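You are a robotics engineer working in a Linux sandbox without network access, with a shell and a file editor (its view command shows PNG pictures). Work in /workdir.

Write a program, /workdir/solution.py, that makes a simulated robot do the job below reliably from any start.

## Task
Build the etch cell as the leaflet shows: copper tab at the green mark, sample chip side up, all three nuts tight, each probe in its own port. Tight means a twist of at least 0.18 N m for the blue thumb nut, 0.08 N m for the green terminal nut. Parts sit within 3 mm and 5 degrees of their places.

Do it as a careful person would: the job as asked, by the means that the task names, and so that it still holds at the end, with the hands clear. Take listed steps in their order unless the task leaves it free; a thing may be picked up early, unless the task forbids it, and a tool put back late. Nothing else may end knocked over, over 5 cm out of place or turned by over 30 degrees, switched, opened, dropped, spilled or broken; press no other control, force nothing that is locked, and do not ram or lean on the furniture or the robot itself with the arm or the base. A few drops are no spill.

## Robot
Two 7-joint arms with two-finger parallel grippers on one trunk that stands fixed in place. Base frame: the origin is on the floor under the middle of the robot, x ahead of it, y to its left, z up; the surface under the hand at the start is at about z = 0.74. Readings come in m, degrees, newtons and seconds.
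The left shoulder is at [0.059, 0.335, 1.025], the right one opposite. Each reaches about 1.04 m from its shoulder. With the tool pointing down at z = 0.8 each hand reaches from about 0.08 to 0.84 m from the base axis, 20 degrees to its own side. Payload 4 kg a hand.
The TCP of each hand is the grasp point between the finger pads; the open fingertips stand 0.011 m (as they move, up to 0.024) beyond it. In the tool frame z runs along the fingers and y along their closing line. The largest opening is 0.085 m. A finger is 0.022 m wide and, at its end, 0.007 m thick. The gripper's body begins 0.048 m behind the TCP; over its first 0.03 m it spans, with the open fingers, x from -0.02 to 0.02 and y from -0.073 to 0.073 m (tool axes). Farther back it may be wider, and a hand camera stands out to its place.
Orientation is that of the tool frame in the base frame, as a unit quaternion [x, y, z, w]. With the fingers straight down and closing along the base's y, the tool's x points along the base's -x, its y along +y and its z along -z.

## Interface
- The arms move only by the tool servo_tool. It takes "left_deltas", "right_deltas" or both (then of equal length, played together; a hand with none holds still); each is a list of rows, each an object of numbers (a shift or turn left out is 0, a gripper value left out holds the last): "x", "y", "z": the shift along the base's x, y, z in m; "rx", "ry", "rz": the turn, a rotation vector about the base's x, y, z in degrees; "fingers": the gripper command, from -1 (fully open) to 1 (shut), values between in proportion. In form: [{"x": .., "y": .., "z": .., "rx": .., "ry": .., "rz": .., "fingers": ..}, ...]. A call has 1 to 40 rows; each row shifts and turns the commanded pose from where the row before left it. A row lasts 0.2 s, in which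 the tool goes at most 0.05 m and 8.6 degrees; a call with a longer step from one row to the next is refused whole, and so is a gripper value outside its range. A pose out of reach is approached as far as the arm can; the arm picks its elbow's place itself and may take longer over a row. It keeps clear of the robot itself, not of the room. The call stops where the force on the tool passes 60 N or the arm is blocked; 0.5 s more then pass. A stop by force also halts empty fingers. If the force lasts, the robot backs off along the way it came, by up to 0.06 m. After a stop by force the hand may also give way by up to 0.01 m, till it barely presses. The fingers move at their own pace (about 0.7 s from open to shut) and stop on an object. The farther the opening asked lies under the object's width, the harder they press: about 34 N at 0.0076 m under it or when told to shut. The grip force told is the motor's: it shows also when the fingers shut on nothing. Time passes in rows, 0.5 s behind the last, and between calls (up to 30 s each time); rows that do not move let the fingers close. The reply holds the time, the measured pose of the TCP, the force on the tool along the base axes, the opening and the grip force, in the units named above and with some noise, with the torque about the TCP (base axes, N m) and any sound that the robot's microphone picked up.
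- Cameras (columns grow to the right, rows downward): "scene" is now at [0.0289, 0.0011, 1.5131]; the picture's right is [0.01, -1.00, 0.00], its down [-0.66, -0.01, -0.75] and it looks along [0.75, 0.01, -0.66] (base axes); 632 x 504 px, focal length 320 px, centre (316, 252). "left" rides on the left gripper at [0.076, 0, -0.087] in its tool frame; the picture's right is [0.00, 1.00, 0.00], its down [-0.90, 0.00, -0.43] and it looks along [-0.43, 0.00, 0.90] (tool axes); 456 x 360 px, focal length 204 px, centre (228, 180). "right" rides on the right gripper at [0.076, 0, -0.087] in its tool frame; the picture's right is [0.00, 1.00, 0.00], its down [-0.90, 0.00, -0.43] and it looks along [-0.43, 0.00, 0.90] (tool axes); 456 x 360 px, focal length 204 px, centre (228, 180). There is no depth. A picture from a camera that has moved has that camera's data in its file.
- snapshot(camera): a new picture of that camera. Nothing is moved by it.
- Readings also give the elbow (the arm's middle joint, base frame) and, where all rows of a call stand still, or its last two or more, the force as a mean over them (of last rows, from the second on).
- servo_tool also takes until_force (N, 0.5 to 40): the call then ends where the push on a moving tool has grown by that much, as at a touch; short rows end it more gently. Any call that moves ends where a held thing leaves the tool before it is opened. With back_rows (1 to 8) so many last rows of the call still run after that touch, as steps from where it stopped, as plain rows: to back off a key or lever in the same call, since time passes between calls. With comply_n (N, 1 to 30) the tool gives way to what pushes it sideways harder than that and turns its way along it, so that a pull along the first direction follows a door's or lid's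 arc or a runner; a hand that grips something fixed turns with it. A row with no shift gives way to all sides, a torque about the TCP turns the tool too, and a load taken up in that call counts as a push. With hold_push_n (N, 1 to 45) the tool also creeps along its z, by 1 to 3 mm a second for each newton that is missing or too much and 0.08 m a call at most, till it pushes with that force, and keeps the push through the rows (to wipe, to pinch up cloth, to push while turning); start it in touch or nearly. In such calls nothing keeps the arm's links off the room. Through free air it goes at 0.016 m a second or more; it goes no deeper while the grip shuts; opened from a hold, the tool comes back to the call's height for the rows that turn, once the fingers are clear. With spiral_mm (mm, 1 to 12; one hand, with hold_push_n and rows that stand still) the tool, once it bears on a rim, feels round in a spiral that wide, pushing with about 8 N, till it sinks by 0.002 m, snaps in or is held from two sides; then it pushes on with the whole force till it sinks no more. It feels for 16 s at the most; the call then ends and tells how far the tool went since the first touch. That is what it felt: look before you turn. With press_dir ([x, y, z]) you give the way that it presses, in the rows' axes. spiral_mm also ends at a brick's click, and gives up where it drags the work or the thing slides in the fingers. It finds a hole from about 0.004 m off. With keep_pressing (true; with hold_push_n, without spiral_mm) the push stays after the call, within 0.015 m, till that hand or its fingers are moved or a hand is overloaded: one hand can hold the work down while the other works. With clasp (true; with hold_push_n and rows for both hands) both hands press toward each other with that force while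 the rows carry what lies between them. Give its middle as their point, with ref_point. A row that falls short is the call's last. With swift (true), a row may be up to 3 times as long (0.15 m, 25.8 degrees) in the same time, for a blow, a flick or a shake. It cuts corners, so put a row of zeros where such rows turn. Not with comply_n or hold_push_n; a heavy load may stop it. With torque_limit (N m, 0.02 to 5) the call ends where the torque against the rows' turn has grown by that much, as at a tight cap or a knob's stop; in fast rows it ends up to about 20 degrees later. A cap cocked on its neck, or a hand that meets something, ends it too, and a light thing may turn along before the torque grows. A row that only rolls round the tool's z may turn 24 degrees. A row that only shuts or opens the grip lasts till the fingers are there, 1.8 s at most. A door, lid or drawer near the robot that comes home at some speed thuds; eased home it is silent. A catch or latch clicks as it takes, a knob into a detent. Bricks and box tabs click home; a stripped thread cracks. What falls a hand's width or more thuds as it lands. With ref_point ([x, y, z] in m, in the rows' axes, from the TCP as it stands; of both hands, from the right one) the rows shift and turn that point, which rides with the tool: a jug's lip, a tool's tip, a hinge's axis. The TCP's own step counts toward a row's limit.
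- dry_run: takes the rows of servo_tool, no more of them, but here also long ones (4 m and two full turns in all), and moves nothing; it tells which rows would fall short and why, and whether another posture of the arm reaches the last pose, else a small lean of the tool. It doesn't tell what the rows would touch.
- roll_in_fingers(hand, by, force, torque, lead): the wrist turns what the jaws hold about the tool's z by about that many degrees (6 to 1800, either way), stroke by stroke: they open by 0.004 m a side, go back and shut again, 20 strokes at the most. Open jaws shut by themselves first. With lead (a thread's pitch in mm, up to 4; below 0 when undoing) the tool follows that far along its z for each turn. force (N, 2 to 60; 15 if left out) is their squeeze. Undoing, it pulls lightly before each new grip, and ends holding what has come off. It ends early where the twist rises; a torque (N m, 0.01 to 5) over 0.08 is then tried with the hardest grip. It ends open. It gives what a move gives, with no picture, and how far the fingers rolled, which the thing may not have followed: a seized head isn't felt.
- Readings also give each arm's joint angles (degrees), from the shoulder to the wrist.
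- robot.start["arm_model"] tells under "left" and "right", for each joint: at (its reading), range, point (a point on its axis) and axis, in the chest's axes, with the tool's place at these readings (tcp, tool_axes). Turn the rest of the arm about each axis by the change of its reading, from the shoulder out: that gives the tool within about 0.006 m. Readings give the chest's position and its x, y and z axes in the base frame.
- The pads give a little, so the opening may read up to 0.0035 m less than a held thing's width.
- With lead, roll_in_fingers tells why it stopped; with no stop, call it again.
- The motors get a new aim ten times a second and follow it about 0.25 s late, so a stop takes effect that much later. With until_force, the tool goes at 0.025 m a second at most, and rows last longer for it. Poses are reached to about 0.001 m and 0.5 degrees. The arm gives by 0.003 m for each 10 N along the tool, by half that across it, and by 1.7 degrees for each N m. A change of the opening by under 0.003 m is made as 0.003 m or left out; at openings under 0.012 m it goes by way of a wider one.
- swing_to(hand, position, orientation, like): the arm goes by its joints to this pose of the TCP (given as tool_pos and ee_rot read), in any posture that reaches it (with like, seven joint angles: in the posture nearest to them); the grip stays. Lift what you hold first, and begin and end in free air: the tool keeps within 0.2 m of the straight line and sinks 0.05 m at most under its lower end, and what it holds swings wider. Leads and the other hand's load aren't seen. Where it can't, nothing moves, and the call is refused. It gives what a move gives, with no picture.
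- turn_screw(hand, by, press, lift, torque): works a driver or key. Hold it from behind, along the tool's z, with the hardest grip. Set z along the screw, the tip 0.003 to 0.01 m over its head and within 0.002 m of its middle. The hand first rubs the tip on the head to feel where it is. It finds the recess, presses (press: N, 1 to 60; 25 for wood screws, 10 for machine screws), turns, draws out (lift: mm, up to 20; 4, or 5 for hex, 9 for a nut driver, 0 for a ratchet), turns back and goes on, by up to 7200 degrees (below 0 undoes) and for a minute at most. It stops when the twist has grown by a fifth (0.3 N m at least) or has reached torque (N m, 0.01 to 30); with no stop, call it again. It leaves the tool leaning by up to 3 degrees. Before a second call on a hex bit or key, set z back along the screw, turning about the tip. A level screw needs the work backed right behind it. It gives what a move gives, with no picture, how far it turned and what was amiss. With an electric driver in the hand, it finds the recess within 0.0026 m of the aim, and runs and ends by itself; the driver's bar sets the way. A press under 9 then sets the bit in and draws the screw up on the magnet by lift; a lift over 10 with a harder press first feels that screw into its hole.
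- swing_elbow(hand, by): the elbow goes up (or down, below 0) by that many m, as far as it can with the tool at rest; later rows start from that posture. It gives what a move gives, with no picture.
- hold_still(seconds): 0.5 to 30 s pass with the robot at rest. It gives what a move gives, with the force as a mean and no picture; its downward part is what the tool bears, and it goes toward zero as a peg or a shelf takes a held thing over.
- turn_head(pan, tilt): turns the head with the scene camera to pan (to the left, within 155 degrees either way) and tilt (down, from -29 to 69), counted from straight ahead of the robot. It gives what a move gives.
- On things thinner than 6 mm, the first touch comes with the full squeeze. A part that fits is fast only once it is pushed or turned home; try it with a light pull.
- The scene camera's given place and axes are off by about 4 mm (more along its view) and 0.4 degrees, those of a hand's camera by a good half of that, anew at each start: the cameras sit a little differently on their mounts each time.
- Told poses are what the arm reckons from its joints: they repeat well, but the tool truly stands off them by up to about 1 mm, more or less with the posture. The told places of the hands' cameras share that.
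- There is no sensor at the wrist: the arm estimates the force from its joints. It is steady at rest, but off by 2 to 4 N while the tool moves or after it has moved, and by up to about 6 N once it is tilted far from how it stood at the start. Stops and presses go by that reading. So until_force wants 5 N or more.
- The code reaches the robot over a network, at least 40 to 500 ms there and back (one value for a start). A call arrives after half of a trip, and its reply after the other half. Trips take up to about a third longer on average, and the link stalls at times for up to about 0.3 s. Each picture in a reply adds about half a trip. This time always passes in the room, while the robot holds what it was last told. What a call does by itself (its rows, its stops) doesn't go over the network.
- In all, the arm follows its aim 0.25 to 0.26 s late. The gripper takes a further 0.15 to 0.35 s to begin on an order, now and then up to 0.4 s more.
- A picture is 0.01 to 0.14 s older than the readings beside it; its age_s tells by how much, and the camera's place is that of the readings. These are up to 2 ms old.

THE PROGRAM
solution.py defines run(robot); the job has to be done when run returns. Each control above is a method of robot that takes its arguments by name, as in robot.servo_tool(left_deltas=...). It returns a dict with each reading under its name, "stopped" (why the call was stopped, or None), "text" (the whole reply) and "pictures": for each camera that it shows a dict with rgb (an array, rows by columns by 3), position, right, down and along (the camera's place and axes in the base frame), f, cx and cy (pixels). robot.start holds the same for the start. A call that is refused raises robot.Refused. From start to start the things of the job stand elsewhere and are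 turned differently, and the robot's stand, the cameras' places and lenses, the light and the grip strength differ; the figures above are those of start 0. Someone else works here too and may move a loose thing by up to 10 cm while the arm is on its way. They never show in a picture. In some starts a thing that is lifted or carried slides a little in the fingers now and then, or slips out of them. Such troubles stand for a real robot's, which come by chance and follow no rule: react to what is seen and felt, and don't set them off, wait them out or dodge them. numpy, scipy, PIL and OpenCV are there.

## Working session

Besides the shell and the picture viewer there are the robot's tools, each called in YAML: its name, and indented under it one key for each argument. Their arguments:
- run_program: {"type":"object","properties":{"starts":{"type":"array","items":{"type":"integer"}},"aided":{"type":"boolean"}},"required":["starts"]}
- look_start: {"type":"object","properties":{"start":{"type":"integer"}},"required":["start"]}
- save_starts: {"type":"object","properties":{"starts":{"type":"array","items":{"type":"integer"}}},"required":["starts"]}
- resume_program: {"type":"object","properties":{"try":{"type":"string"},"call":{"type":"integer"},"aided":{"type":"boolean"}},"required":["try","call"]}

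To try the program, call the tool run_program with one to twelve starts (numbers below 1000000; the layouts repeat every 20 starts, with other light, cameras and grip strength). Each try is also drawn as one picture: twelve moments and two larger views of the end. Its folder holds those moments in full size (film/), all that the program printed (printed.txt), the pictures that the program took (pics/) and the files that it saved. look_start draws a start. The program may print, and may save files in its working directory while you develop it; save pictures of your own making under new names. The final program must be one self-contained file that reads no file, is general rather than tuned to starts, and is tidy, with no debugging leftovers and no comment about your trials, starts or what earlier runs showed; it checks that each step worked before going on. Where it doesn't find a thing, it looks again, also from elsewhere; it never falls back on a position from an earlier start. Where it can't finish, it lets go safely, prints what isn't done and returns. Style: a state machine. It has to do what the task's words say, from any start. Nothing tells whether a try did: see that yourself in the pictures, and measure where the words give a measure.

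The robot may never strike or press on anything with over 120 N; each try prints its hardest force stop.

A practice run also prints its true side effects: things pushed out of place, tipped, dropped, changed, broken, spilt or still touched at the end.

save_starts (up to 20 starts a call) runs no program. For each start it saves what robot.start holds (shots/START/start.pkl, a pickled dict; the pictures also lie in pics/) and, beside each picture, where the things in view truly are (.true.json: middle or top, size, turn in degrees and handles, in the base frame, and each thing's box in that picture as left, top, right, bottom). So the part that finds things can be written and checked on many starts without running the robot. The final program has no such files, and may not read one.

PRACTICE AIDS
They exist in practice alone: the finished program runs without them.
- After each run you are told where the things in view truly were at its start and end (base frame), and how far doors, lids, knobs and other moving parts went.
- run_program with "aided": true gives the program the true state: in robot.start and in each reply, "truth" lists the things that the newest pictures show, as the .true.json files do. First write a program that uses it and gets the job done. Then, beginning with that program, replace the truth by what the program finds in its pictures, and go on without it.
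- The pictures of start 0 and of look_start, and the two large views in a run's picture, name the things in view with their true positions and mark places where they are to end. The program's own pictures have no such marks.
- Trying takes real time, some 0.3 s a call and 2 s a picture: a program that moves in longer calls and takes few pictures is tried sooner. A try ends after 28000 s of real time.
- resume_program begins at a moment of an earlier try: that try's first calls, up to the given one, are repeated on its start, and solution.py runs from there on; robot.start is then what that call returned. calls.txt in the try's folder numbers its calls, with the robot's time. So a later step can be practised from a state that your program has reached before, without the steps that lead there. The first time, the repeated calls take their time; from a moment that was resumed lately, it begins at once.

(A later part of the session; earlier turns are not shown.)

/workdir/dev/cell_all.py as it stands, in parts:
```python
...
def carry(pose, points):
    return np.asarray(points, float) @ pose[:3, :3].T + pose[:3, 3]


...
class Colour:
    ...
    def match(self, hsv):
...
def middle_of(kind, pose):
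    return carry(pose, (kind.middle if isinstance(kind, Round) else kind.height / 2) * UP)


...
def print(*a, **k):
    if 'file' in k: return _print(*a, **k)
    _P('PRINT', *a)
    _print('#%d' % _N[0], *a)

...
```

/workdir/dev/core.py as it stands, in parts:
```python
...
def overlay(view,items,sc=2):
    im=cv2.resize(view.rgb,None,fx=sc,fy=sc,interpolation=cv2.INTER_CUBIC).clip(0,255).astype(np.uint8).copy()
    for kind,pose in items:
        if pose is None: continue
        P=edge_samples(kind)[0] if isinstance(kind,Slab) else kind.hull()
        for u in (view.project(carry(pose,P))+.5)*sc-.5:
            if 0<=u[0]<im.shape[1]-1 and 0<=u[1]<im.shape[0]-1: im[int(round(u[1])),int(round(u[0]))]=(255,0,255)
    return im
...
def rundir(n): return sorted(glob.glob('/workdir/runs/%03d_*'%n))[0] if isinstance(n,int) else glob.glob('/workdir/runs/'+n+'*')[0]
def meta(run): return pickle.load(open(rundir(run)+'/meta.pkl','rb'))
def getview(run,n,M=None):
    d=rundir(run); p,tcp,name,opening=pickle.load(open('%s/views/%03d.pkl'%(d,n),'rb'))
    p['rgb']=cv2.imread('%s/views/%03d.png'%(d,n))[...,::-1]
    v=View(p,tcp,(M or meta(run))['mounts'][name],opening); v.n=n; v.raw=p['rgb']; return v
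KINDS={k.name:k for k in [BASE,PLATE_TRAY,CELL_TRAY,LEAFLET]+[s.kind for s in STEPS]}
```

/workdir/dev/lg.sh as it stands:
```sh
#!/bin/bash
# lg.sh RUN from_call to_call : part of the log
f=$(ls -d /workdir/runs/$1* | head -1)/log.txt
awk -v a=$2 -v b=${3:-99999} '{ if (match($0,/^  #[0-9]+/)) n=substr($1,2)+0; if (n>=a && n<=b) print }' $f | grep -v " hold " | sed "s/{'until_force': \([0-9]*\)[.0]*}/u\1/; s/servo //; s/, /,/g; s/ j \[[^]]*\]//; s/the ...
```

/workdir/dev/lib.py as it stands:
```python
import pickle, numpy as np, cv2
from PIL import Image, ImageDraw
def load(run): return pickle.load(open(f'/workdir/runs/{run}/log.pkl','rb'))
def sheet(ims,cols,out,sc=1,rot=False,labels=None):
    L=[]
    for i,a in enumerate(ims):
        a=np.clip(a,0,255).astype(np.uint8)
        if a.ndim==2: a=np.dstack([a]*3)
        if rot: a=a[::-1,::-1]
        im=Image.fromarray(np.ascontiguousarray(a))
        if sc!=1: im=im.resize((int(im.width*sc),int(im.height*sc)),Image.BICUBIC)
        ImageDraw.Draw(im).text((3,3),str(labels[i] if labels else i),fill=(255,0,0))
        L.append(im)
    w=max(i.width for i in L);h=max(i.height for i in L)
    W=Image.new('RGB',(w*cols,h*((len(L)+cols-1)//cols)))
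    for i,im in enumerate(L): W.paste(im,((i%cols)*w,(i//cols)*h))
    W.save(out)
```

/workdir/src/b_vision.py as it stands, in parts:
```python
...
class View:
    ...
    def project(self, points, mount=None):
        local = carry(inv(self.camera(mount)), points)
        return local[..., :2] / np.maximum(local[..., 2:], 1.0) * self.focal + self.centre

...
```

```bash
cd /workdir/dev; cat > land.py <<'E'
# land.py BATCH cols half scale start:n:word ... : crop round the true place of the thing (word in its true name), with the last fit drawn
from core import *
B=sys.argv[1]; half=int(sys.argv[3]); sc=float(sys.argv[4]); ims=[]; lab=[]
TN={'yellow':'yellow probe','heat':'black probe','reference':'blue probe','counter':'red probe','thumb':'blue thumb nut','terminal':'green terminal nut','ring':'orange ring','lid':'grey lid','body':'white cell body','seal':'black seal plate','chip':'purple chip sample','beige':'beige sample plate','copper':'copper plate'}
for a in sys.argv[5:]:
    p=a.split(':'); run='%s_start%s'%(B,p[0]); M=meta(run); n=min(k for k in M['meta'] if k>=int(p[1])); v=getview(run,n,M)
    T=[t for t in pickle.load(open(rundir(run)+'/views/%03d.tru'%n,'rb')) if p[2] in t['name']]
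    fs=[f for f in M['fits'] if n in f[2] and f[1]==TN[p[2]]]; aim=carry(v.tool,(0,0,100))
    t=min(T,key=lambda t:norm((1000*np.array(t['centre'])-aim)[:2])) if T else None
    c=1000*np.array(t['centre']) if t else aim
    f=max(fs,key=lambda f:f[5]-norm(middle_of(KINDS[f[1]],f[4])-c)/60) if fs else None
    print(a,n,t and (t['centre'],t['yaw'],t['tilt']),f and '%s q%.2f mid %s axis %s'%(f[0],f[5],middle_of(KINDS[f[1]],f[4]).round(0),f[4][:3,2]))
    v.rgb=np.float32(v.raw); im=overlay(v,[(KINDS[f[1]],f[4])] if f else [],sc)
    h=int(half*sc); im=cv2.copyMakeBorder(im,h,h,h,h,0); x,y=np.int32(np.clip(v.project(c),0,(455,359))*sc)
    ims.append(im[y:y+2*h,x:x+2*h]); lab.append('%s:%d'%(p[0],n))
sheet(ims,int(sys.argv[2]),'/workdir/pics/a.png',1,True,lab)
E
for a in "131 486 520" "136 625 645" "137 480 500" "121 500 530"; do set -- $a; ./lg.sh 024_start$1 $2 $3 170 | grep "any\|patch\|plan\|PRINT" | cut -c1-150 | head -7; echo; done
```

```text
    any blue thumb nut [494,491] q0.98 [475.4 9.6 753.2 y-127.2 t89.5] d(5.17 9.87 10.44 | 89.8 52.5 -90.7)
    plan left spot grip (-14.51 0.00 -25.01 | 0.0 45.0 0.0) take [463.2 -12.2 767.8 y60.5 t45.0] leave [470.2 14.5 765.0 y89.3 t45.0]
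    patch blue thumb nut [499] q0.95 [477.6 14.1 751.0 y-29.4 t90.0] d(-2.21 0.29 -5.00 | -0.0 0.0 -0.0)
PRINT blue thumb nut: it is no longer where it was seen
    any blue thumb nut [509,506] q0.97 [475.3 9.1 753.8 y-104.4 t87.6] d(5.02 8.64 11.01 | 87.8 51.2 -91.1)
    plan left spot grip (-14.51 0.00 -25.01 | 0.0 45.0 0.0) take [463.1 -12.7 767.8 y61.7 t45.0] leave [470.2 14.5 765.0 y89.3 t45.0]
    patch blue thumb nut [514] q0.95 [477.9 14.4 751.1 y151.1 t90.0] d(-2.16 0.30 -5.90 | -0.0 0.0 -0.0)

    any blue thumb nut [624,627] q-49.91 [628.7 -214.7 755.5 y179.3 t165.7] d(-2.57 -0.78 7.55 | -0.0 -172.3 19.1)
PRINT blue thumb nut: looking for it
    any blue thumb nut [624,627] q0.96 [663.6 -262.3 765.7 y179.9 t172.8] d(-1.46 -6.58 21.17 | -0.0 178.3 11.0)
    any blue thumb nut [631,634] q0.96 [663.6 -262.3 765.8 y180.0 t172.8] d(-0.25 -1.24 22.78 | -0.0 179.3 11.3)
    plan right spot grip (-10.90 0.00 10.27 | 0.0 140.0 0.0) take [655.9 -253.3 774.3 y-45.0 t40.0] leave [490.0 -20.8 764.2 y-90.0 t50.0]
    patch blue thumb nut [639] q0.84 [667.6 -265.1 762.0 y135.0 t180.0] d(-5.74 -0.16 2.04 | 0.0 -0.0 0.0)
PRINT blue thumb nut: it is no longer where it was seen

    any blue thumb nut [481,484] q-43.50 [511.7 -148.0 756.2 y-179.8 t162.5] d(-0.58 1.44 8.20 | 0.0 -176.3 -27.0)
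PRINT blue thumb nut: looking for it
    any blue thumb nut [484,481] q0.97 [519.0 -199.2 762.1 y-119.1 t89.3] d(9.68 5.86 17.59 | 108.5 30.6 -109.6)
    any blue thumb nut [489,492] q0.96 [518.5 -199.7 761.1 y-165.3 t88.6] d(8.35 5.08 10.35 | 109.3 29.0 -112.2)
    plan left spot grip (-14.51 0.00 -25.01 | 0.0 45.0 0.0) take [496.7 -212.0 775.8 y29.0 t45.0] leave [488.7 44.4 765.0 y95.2 t45.0]
    patch blue thumb nut [498] q0.95 [522.3 -197.7 760.4 y-60.6 t90.0] d(-0.84 -0.15 -4.35 | -0.0 -0.0 0.0)
PRINT blue thumb nut: it is no longer where it was seen

    any blue thumb nut [509,503] q0.53 [338.9 492.1 745.6 y89.3 t34.5] d(-1.26 -1.97 1.12 | -30.6 23.0 87.9)
    any blue thumb nut [509,503] q-0.63 [375.5 448.8 803.1 y-179.9 t167.7] d(0.62 1.70 23.62 | 0.0 -167.7 -1.9)
    any blue thumb nut [509] q0.68 [577.5 661.2 781.7 y-0.1 t23.5] d(-5.76 -0.13 2.24 | -4.4 23.1 0.8)
    any blue thumb nut [500] q0.89 [547.2 -132.9 761.3 y-179.7 t167.2] d(2.62 -10.36 16.82 | 0.0 -176.3 -19.4)
    any blue thumb nut [513,516] q0.78 [546.7 -131.3 757.0 y-179.8 t172.6] d(-0.08 -0.74 16.38 | 0.0 175.1 -8.9)
PRINT blue thumb nut: looking for it
PRINT blue thumb nut: it does not get any nearer to its seat
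```

```bash
cd /workdir/dev; python3 land.py 024 6 34 3.3 131:491:thumb 131:494:thumb 131:499:thumb 137:489:thumb 137:492:thumb 137:498:thumb 136:631:thumb 136:634:thumb 136:639:thumb 121:513:thumb 121:516:thumb 121:437:thumb
```

```text
131:491:thumb 491 ([0.471, 0.002, 0.752], -30.0, 90) any q0.98 mid [470.   0. 753.] axis [-0.49 -0.87  0.01]
131:494:thumb 494 ([0.471, 0.002, 0.752], -30.0, 90) any q0.98 mid [470.   0. 753.] axis [-0.49 -0.87  0.01]
131:499:thumb 499 ([0.471, 0.002, 0.752], -30.0, 90) patch q0.95 mid [472.   5. 751.] axis [-0.49 -0.87 -0.  ]
137:489:thumb 489 ([0.512, -0.204, 0.76], 121.0, 90) any q0.96 mid [ 509. -205.  761.] axis [-0.87 -0.49  0.02]
137:492:thumb 492 ([0.512, -0.204, 0.76], 121.0, 90) any q0.96 mid [ 509. -205.  761.] axis [-0.87 -0.49  0.02]
137:498:thumb 498 ([0.512, -0.204, 0.76], 121.0, 90) patch q0.95 mid [ 513. -203.  760.] axis [-0.87 -0.49  0.  ]
136:631:thumb 631 ([0.664, -0.261, 0.756], -170.0, 180) any q0.96 mid [ 664. -261.  755.] axis [ 0.01  0.13 -0.99]
136:634:thumb 634 ([0.664, -0.261, 0.756], -170.0, 180) any q0.96 mid [ 664. -261.  755.] axis [ 0.01  0.13 -0.99]
136:639:thumb 639 ([0.664, -0.261, 0.756], -170.0, 180) patch q0.84 mid [ 668. -265.  751.] axis [-0. -0. -1.]
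121:513:thumb 513 ([0.547, -0.133, 0.748], 117.0, 180) any q0.78 mid [ 548. -132.  747.] axis [ 0.08 -0.1  -0.99]
121:516:thumb 516 ([0.547, -0.133, 0.748], 117.0, 180) any q0.78 mid [ 548. -132.  747.] axis [ 0.08 -0.1  -0.99]
121:437:thumb 437 ([0.547, -0.133, 0.748], 117.0, 180) any q0.82 mid [ 548. -132.  746.] axis [ 0.03 -0.01 -1.  ]
```

View /workdir/pics/a.png

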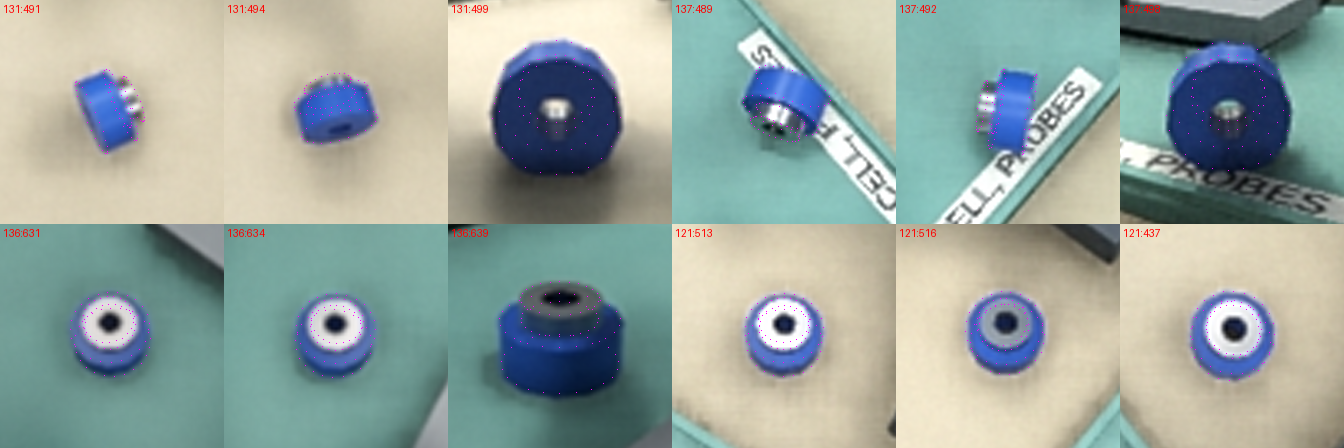

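```bash
cd /workdir/dev; cat > firstl.py <<'E'
import sys,re
# firstl.py BATCH start:n:word ... -> args for land.py: the views of the LOCATE that led to the first CHOOSE after n (else first LOCATE)
out=[]
for a in sys.argv[2:]:
    s,n,w=a.split(':'); L=[(m[1],int(m[2])) for l in open('/workdir/runs/%s_start%s/log.txt'%(sys.argv[1],s)) if (m:=re.match(r'== (\w+) .* call (\d+)',l)) and int(m[2])>=int(n)]
    end=next((i for i,x in enumerate(L) if x[0] in('FINISH','CHECK')),len(L)); L=L[:end]
    c=next((x[1] for x in L if x[0]=='CHOOSE'),None) or next(x[1] for x in L if x[0]=='SEARCH')
    out+=['%s:%d:%s'%(s,c-3,w),'%s:%d:%s'%(s,c,w)]
print(*out)
E
python3 land.py 024 6 56 2 $(python3 firstl.py 024 120:977:heat 121:1057:heat 125:1020:heat 127:863:heat 131:935:heat 133:975:heat 137:885:heat 133:823:yellow 127:1034:reference)
```

```text
120:982:heat 982 ([0.724, -0.353, 0.755], 173.0, 90) round q0.36 mid [ 762. -360.  806.] axis [0. 0. 1.]
120:985:heat 985 ([0.724, -0.353, 0.755], 173.0, 90) round q0.36 mid [ 762. -360.  806.] axis [0. 0. 1.]
121:1062:heat 1062 ([0.512, -0.368, 0.755], -159.0, 90) round q0.43 mid [ 765. -361.  806.] axis [0. 0. 1.]
121:1065:heat 1065 ([0.512, -0.368, 0.755], -159.0, 90) round q0.43 mid [ 765. -361.  806.] axis [0. 0. 1.]
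125:1039:heat 1039 ([0.7, -0.177, 0.757], 43.0, 81) round q0.47 mid [ 764. -361.  806.] axis [0. 0. 1.]
125:1042:heat 1042 ([0.7, -0.177, 0.757], 43.0, 81) round q0.47 mid [ 764. -361.  806.] axis [0. 0. 1.]
127:868:heat 868 ([0.669, -0.03, 0.839], -65.0, 2) edge q0.00 mid [655.  15. 859.] axis [-0.01  0.03  1.  ]
127:871:heat 871 ([0.669, -0.03, 0.839], -65.0, 2) edge q0.00 mid [655.  15. 859.] axis [-0.01  0.03  1.  ]
131:947:heat 947 None round q0.46 mid [ 764. -272.  806.] axis [0. 0. 1.]
131:950:heat 950 ([0.819, -0.033, 0.747], 3.0, 90) patch q-0.13 mid [ 763. -219.  801.] axis [0. 0. 1.]
133:987:heat 987 ([0.81, -0.079, 0.747], 4.0, 90) any q0.88 mid [809. -60. 748.] axis [-0.15  0.99  0.08]
133:990:heat 990 ([0.81, -0.079, 0.747], 4.0, 90) any q0.88 mid [809. -60. 748.] axis [-0.15  0.99  0.08]
137:928:heat 928 ([0.719, -0.095, 0.756], 22.0, 83) any q0.81 mid [714. -78. 757.] axis [-0.28  0.96  0.06]
137:931:heat 931 ([0.719, -0.095, 0.756], 22.0, 83) any q0.81 mid [714. -78. 757.] axis [-0.28  0.96  0.06]
133:835:yellow 835 ([0.719, -0.261, 0.755], -141.0, 90) any q0.95 mid [ 708. -246.  755.] axis [-0.6   0.8  -0.01]
133:838:yellow 838 ([0.719, -0.261, 0.755], -141.0, 90) any q0.95 mid [ 708. -246.  755.] axis [-0.6   0.8  -0.01]
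127:1047:reference 1047 ([0.796, -0.012, 0.747], 158.0, 90) any q0.97 mid [803.   4. 750.] axis [0.37 0.93 0.06]
127:1050:reference 1050 ([0.796, -0.012, 0.747], 158.0, 90) any q0.97 mid [803.   4. 750.] axis [0.37 0.93 0.06]
```

View /workdir/pics/a.png

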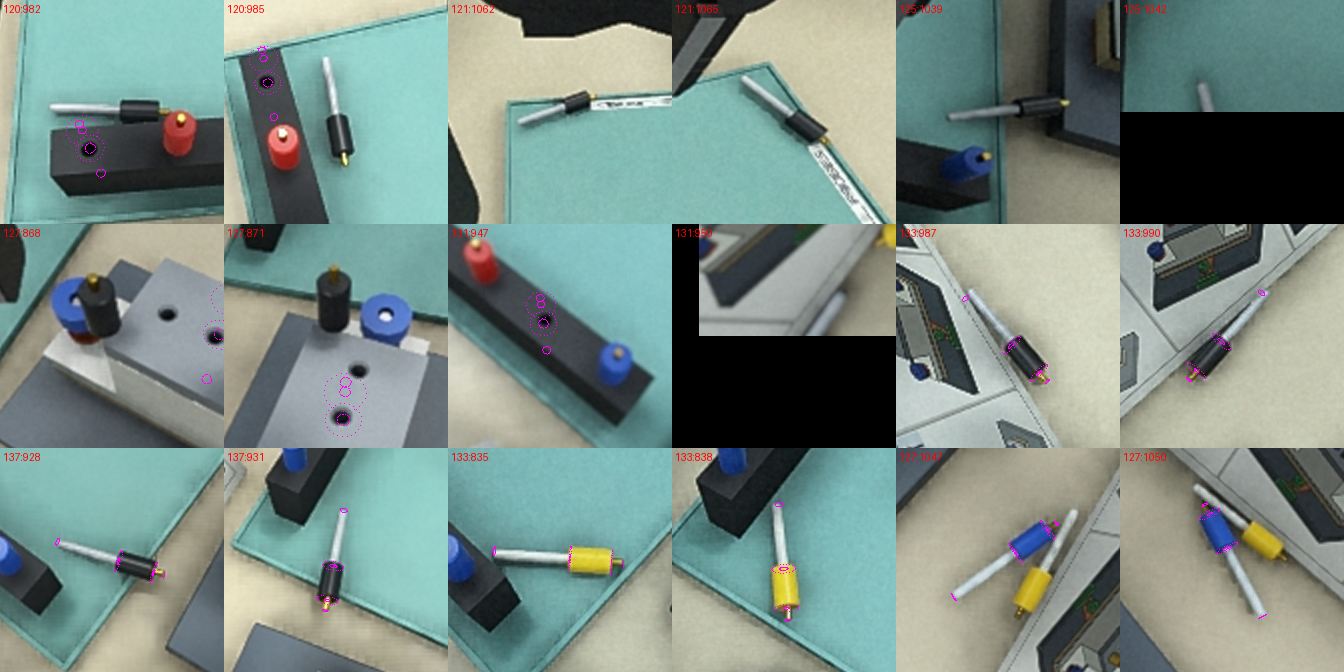

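```bash
cd /workdir/dev; f() { ./lg.sh 024_start$1 $2 $3 175 | grep -v "round \|patch.*q-\|== NEXT\|== CHOOSE\|dry" | cut -c1-175; echo; }; f 133 839 847; f 127 1051 1058; f 137 932 968 | head -40
```

```text
== PICK yellow probe call 839 real 1991
    plan right seat grip (22.85 0.00 -70.34 | 0.0 -55.0 0.0) take [698.9 -234.8 777.8 y126.6 t35.0] leave [609.9 -96.0 872.3 y-38.4 t55.0]
  #840 t1444 r n1  pos [702.4,-238.1,891.8] F [0.5,-1.0,-1.6] open 23.6 gf 0 
  #841 t1452 r n40  pos [699.4,-235.0,891.0] F [0.1,0.0,-0.5] open 23.6 gf 0 
  #842 t1454 r n5  pos [699.2,-234.8,810.5] F [1.1,0.9,-0.9] open 23.6 gf 0 
    patch yellow probe [844] q0.95 [741.3 -290.9 755.8 y36.6 t90.0] d(-0.83 -0.49 0.02 | -0.0 -0.0 0.0)
  #845 t1457 r n7 u7 pos [698.9,-234.4,783.7] F [1.3,0.6,2.3] open 23.6 gf 0 
  #846 t1459 r n4 u7 pos [699.0,-233.7,782.6] F [-1.0,0.9,6.4] open 23.6 gf 0 
  #847 t1460 r n1  pos [700.5,-232.7,785.1] F [-2.0,3.7,8.6] open 0.0 gf 29 
== RECOVER yellow probe call 847 real 2025

  #1052 t1962 l n2  pos [765.0,10.2,890.5] F [1.6,-0.5,0.4] open 85.1 gf 0 
  #1053 t1966 swing l n0  pos [419.7,520.6,980.8] F [-0.1,0.7,0.7] open 85.1 gf 0 
== PICK blue probe call 1053 real 2737
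    plan right spot grip (-19.57 0.00 -40.63 | 0.0 125.0 0.0) take [797.7 -9.9 766.6 y-112.4 t35.0] leave [490.0 -15.4 766.6 y-90.0 t35.0]
  #1054 t1968 r n1  pos [420.1,-520.2,979.6] F [0.5,-0.2,0.4] open 24.0 gf 0 
  #1055 t1974 r n28  pos [797.3,-9.2,798.2] F [0.1,-0.4,-0.2] open 24.0 gf 0 
    patch blue probe [1057] q0.98 [782.8 -48.0 748.1 y-22.0 t90.0] d(1.11 0.68 -0.32 | 0.0 -0.0 -0.0)
  #1058 t1978 r n7 u7 pos [798.6,-10.7,778.4] F [-1.5,0.9,1.8] open 24.0 gf 0 STOP stopped in row 7 (right hand): force
PRINT blue probe: the fingers met something on the way down
== RECOVER blue probe call 1058 real 2752

  #939 t1586 swing r n0  pos [419.7,-520.2,980.5] F [-1.4,1.4,0.9] open 84.8 gf 0 
== PICK black probe call 939 real 2209
    plan left seat grip (21.61 0.00 -70.48 | 0.0 -60.0 0.0) take [715.6 -62.4 775.8 y115.4 t33.6] leave [664.0 81.6 872.1 y-103.7 t60.0]
  #940 t1587 l n1  pos [419.9,519.9,979.8] F [2.2,-1.0,-0.6] open 23.6 gf 0 
  #941 t1593 l n28  pos [715.4,-62.4,807.4] F [1.5,-1.4,0.2] open 23.6 gf 0 
    patch black probe [943] q0.61 [729.4 -132.4 754.9 y-163.7 t90.0] d(0.23 0.49 -0.54 | -0.0 -0.0 -0.0)
  #944 t1597 l n7 u7 pos [715.9,-62.2,780.4] F [0.8,-1.2,0.3] open 23.6 gf 0 
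  #945 t1598 l n4 u7 pos [715.2,-62.9,776.0] F [2.5,-1.1,0.2] open 23.6 gf 0 
  #946 t1599 l n1  pos [715.2,-63.0,776.0] F [2.5,-1.1,0.4] open 14.0 gf 25 
  #947 t1601 l n7  pos [716.0,-63.4,831.1] F [2.1,-1.9,0.2] open 14.0 gf 24 
    edge black probe [949] q0.44 [729.6 -131.7 810.1 y-163.6 t90.0] d(0.00 0.23 0.70 | -0.0 0.0 -0.0)
    edge black probe [949] q0.64 [728.2 -131.8 805.6 y-175.8 t86.7] d(4.67 0.30 0.99 | -0.0 -3.4 0.0)
    edge black probe [949] q0.64 [728.2 -131.8 805.5 y-173.7 t87.3] d(0.75 0.30 0.98 | -0.0 -2.8 -0.0)
    edge black probe [949] q0.64 [728.2 -131.7 805.6 y-178.9 t85.8] d(8.64 0.31 1.05 | 0.0 -4.4 -0.0)
    edge black probe [949] q0.66 [728.2 -131.9 805.5 y-170.5 t88.1] d(-3.20 0.30 0.90 | -0.0 -1.9 -0.0)
== ALIGN black probe call 949 real 2238
  #950 t1612 l n40  pos [664.2,83.7,951.2] F [1.2,-3.4,0.4] open 14.0 gf 24 
  #951 t1612 l n1  pos [664.0,84.3,951.3] F [1.7,-2.9,0.7] open 14.0 gf 26 
    edge black probe [953] q0.96 [659.2 60.8 881.0 y-103.7 t0.4] d(-0.23 0.10 -0.00 | -0.0 0.0 -0.0)
    edge base [953] q1.00 [658.8 73.1 740.0 y-84.9 t0.0] d(-0.52 0.10 -0.01 | 0.0 0.0 -0.0)
    edge base [953] q1.00 [658.8 73.1 740.0 y-84.9 t0.0] d(-0.52 0.11 -0.01 | 0.0 0.0 -0.0)
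    edge grey lid [953] q1.00 [657.7 72.5 830.0 y-84.8 t0.0] d(0.12 -0.22 0.00 | 0.0 0.0 -0.0)
  #954 t1616 l n8 u7 pos [664.2,84.1,922.3] F [2.6,-3.4,0.5] open 14.0 gf 25 
    edge base [956] q0.90 [658.4 73.5 740.6 y-84.7 t0.0] d(-0.42 -0.30 0.56 | 0.0 0.0 0.2)
    edge grey lid [956] q0.94 [658.2 73.3 830.6 y-84.8 t0.0] d(-0.33 0.88 0.00 | 0.0 0.0 -0.2)
  #957 t1618 l n1 u7 pos [664.0,85.4,921.5] F [2.4,-2.5,1.3] open 14.0 gf 25 
    edge base [959] q0.88 [658.0 73.6 740.7 y-84.6 t0.0] d(-0.14 -0.39 0.66 | 0.0 0.0 0.1)
    edge grey lid [959] q0.95 [657.9 73.8 830.7 y-84.8 t0.0] d(-0.43 0.11 0.00 | 0.0 0.0 -0.1)
  #960 t1621 l n1 u7 pos [664.0,85.1,920.5] F [3.1,-2.2,0.6] open 14.0 gf 25 
    edge base [962] q0.91 [658.1 73.6 740.7 y-84.6 t0.0] d(-0.03 0.03 0.68 | 0.0 0.0 0.0)
    edge grey lid [962] q0.87 [657.9 73.6 830.7 y-84.8 t0.0] d(0.31 -0.03 0.00 | 0.0 0.0 -0.0)
== INSERT black probe call 962 real 2278
  #963 t1625 l n9 u7 pos [664.0,85.9,910.1] F [1.6,-1.6,0.5] open 14.0 gf 25 
    edge black probe [965] q0.71 [658.6 62.7 840.3 y-103.7 t0.1] d(-0.23 -0.05 -0.00 | 0.0 0.0 -0.0)
  #966 t1628 l n12 u9 pos [664.6,84.9,905.5] F [1.5,-2.9,0.0] open 14.0 gf 25 STOP stopped in row 6 (left hand): force
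  #967 t1630 l n8 u25 pos [664.7,85.5,927.3] F [1.1,-2.0,-1.0] open 14.0 gf 24 
== ALIGN black probe call 967 real 2322
  #968 t1632 l n5  pos [663.4,85.8,952.8] F [1.6,-2.2,0.0] open 14.0 gf 25 
```

```bash
cd /workdir; ls; ls src dev | head -100; wc -l src/*.py; cat dev/build.sh
```

```text
dev
pics
runs
shots
solution.py
src
src_bak_021
start0
dev:
build.sh
cal.pkl
cell_all.py
cfg.json
cols.py
core.py
crop.py
crop2.py
drops.py
ed.py
firstl.py
geo.py
geo2.py
grip.py
land.py
leaf.py
lg.sh
lib.py
meas.py
mock.py
mont.py
new_fit.py
p1.py
p2.py
p3.py
p4.py
p5.py
p6.py
p7.py
pads.py
refit.py
res.sh
scat.py
show.py
slides.py
t1.py
t10.py
t11.py
t12.py
t13.py
t14.py
t15.py
t16.py
t17.py
t18.py
t19.py
t2.py
t20.py
t21.py
t22.py
t23.py
t24.py
t25.py
t26.py
t27.py
t28.py
t29.py
t3.py
t30.py
t31.py
t32.py
t33.py
t4.py
t5.py
t6.py
t7.py
t8.py
t9.py
tail.py
tsurv.py
zoom.py

src:
a_model.py
b_vision.py
c_arm.py
d_plan.py
e_world.py
f_job.py
  390 src/a_model.py
  620 src/b_vision.py
  203 src/c_arm.py
  166 src/d_plan.py
  210 src/e_world.py
  497 src/f_job.py
 2086 total
#!/bin/bash
# build.sh dev '{"stop":["NEXT_STEP",0]}' | build.sh final
cd /workdir
if [ "$1" = dev ]; then cat src/*.py dev/tail.py > solution.py; echo "${2:-{\}}" > dev/cfg.json; else cat src/*.py > solution.py; fi
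python3 -m py_compile solution.py && rm -rf __pycache__
```

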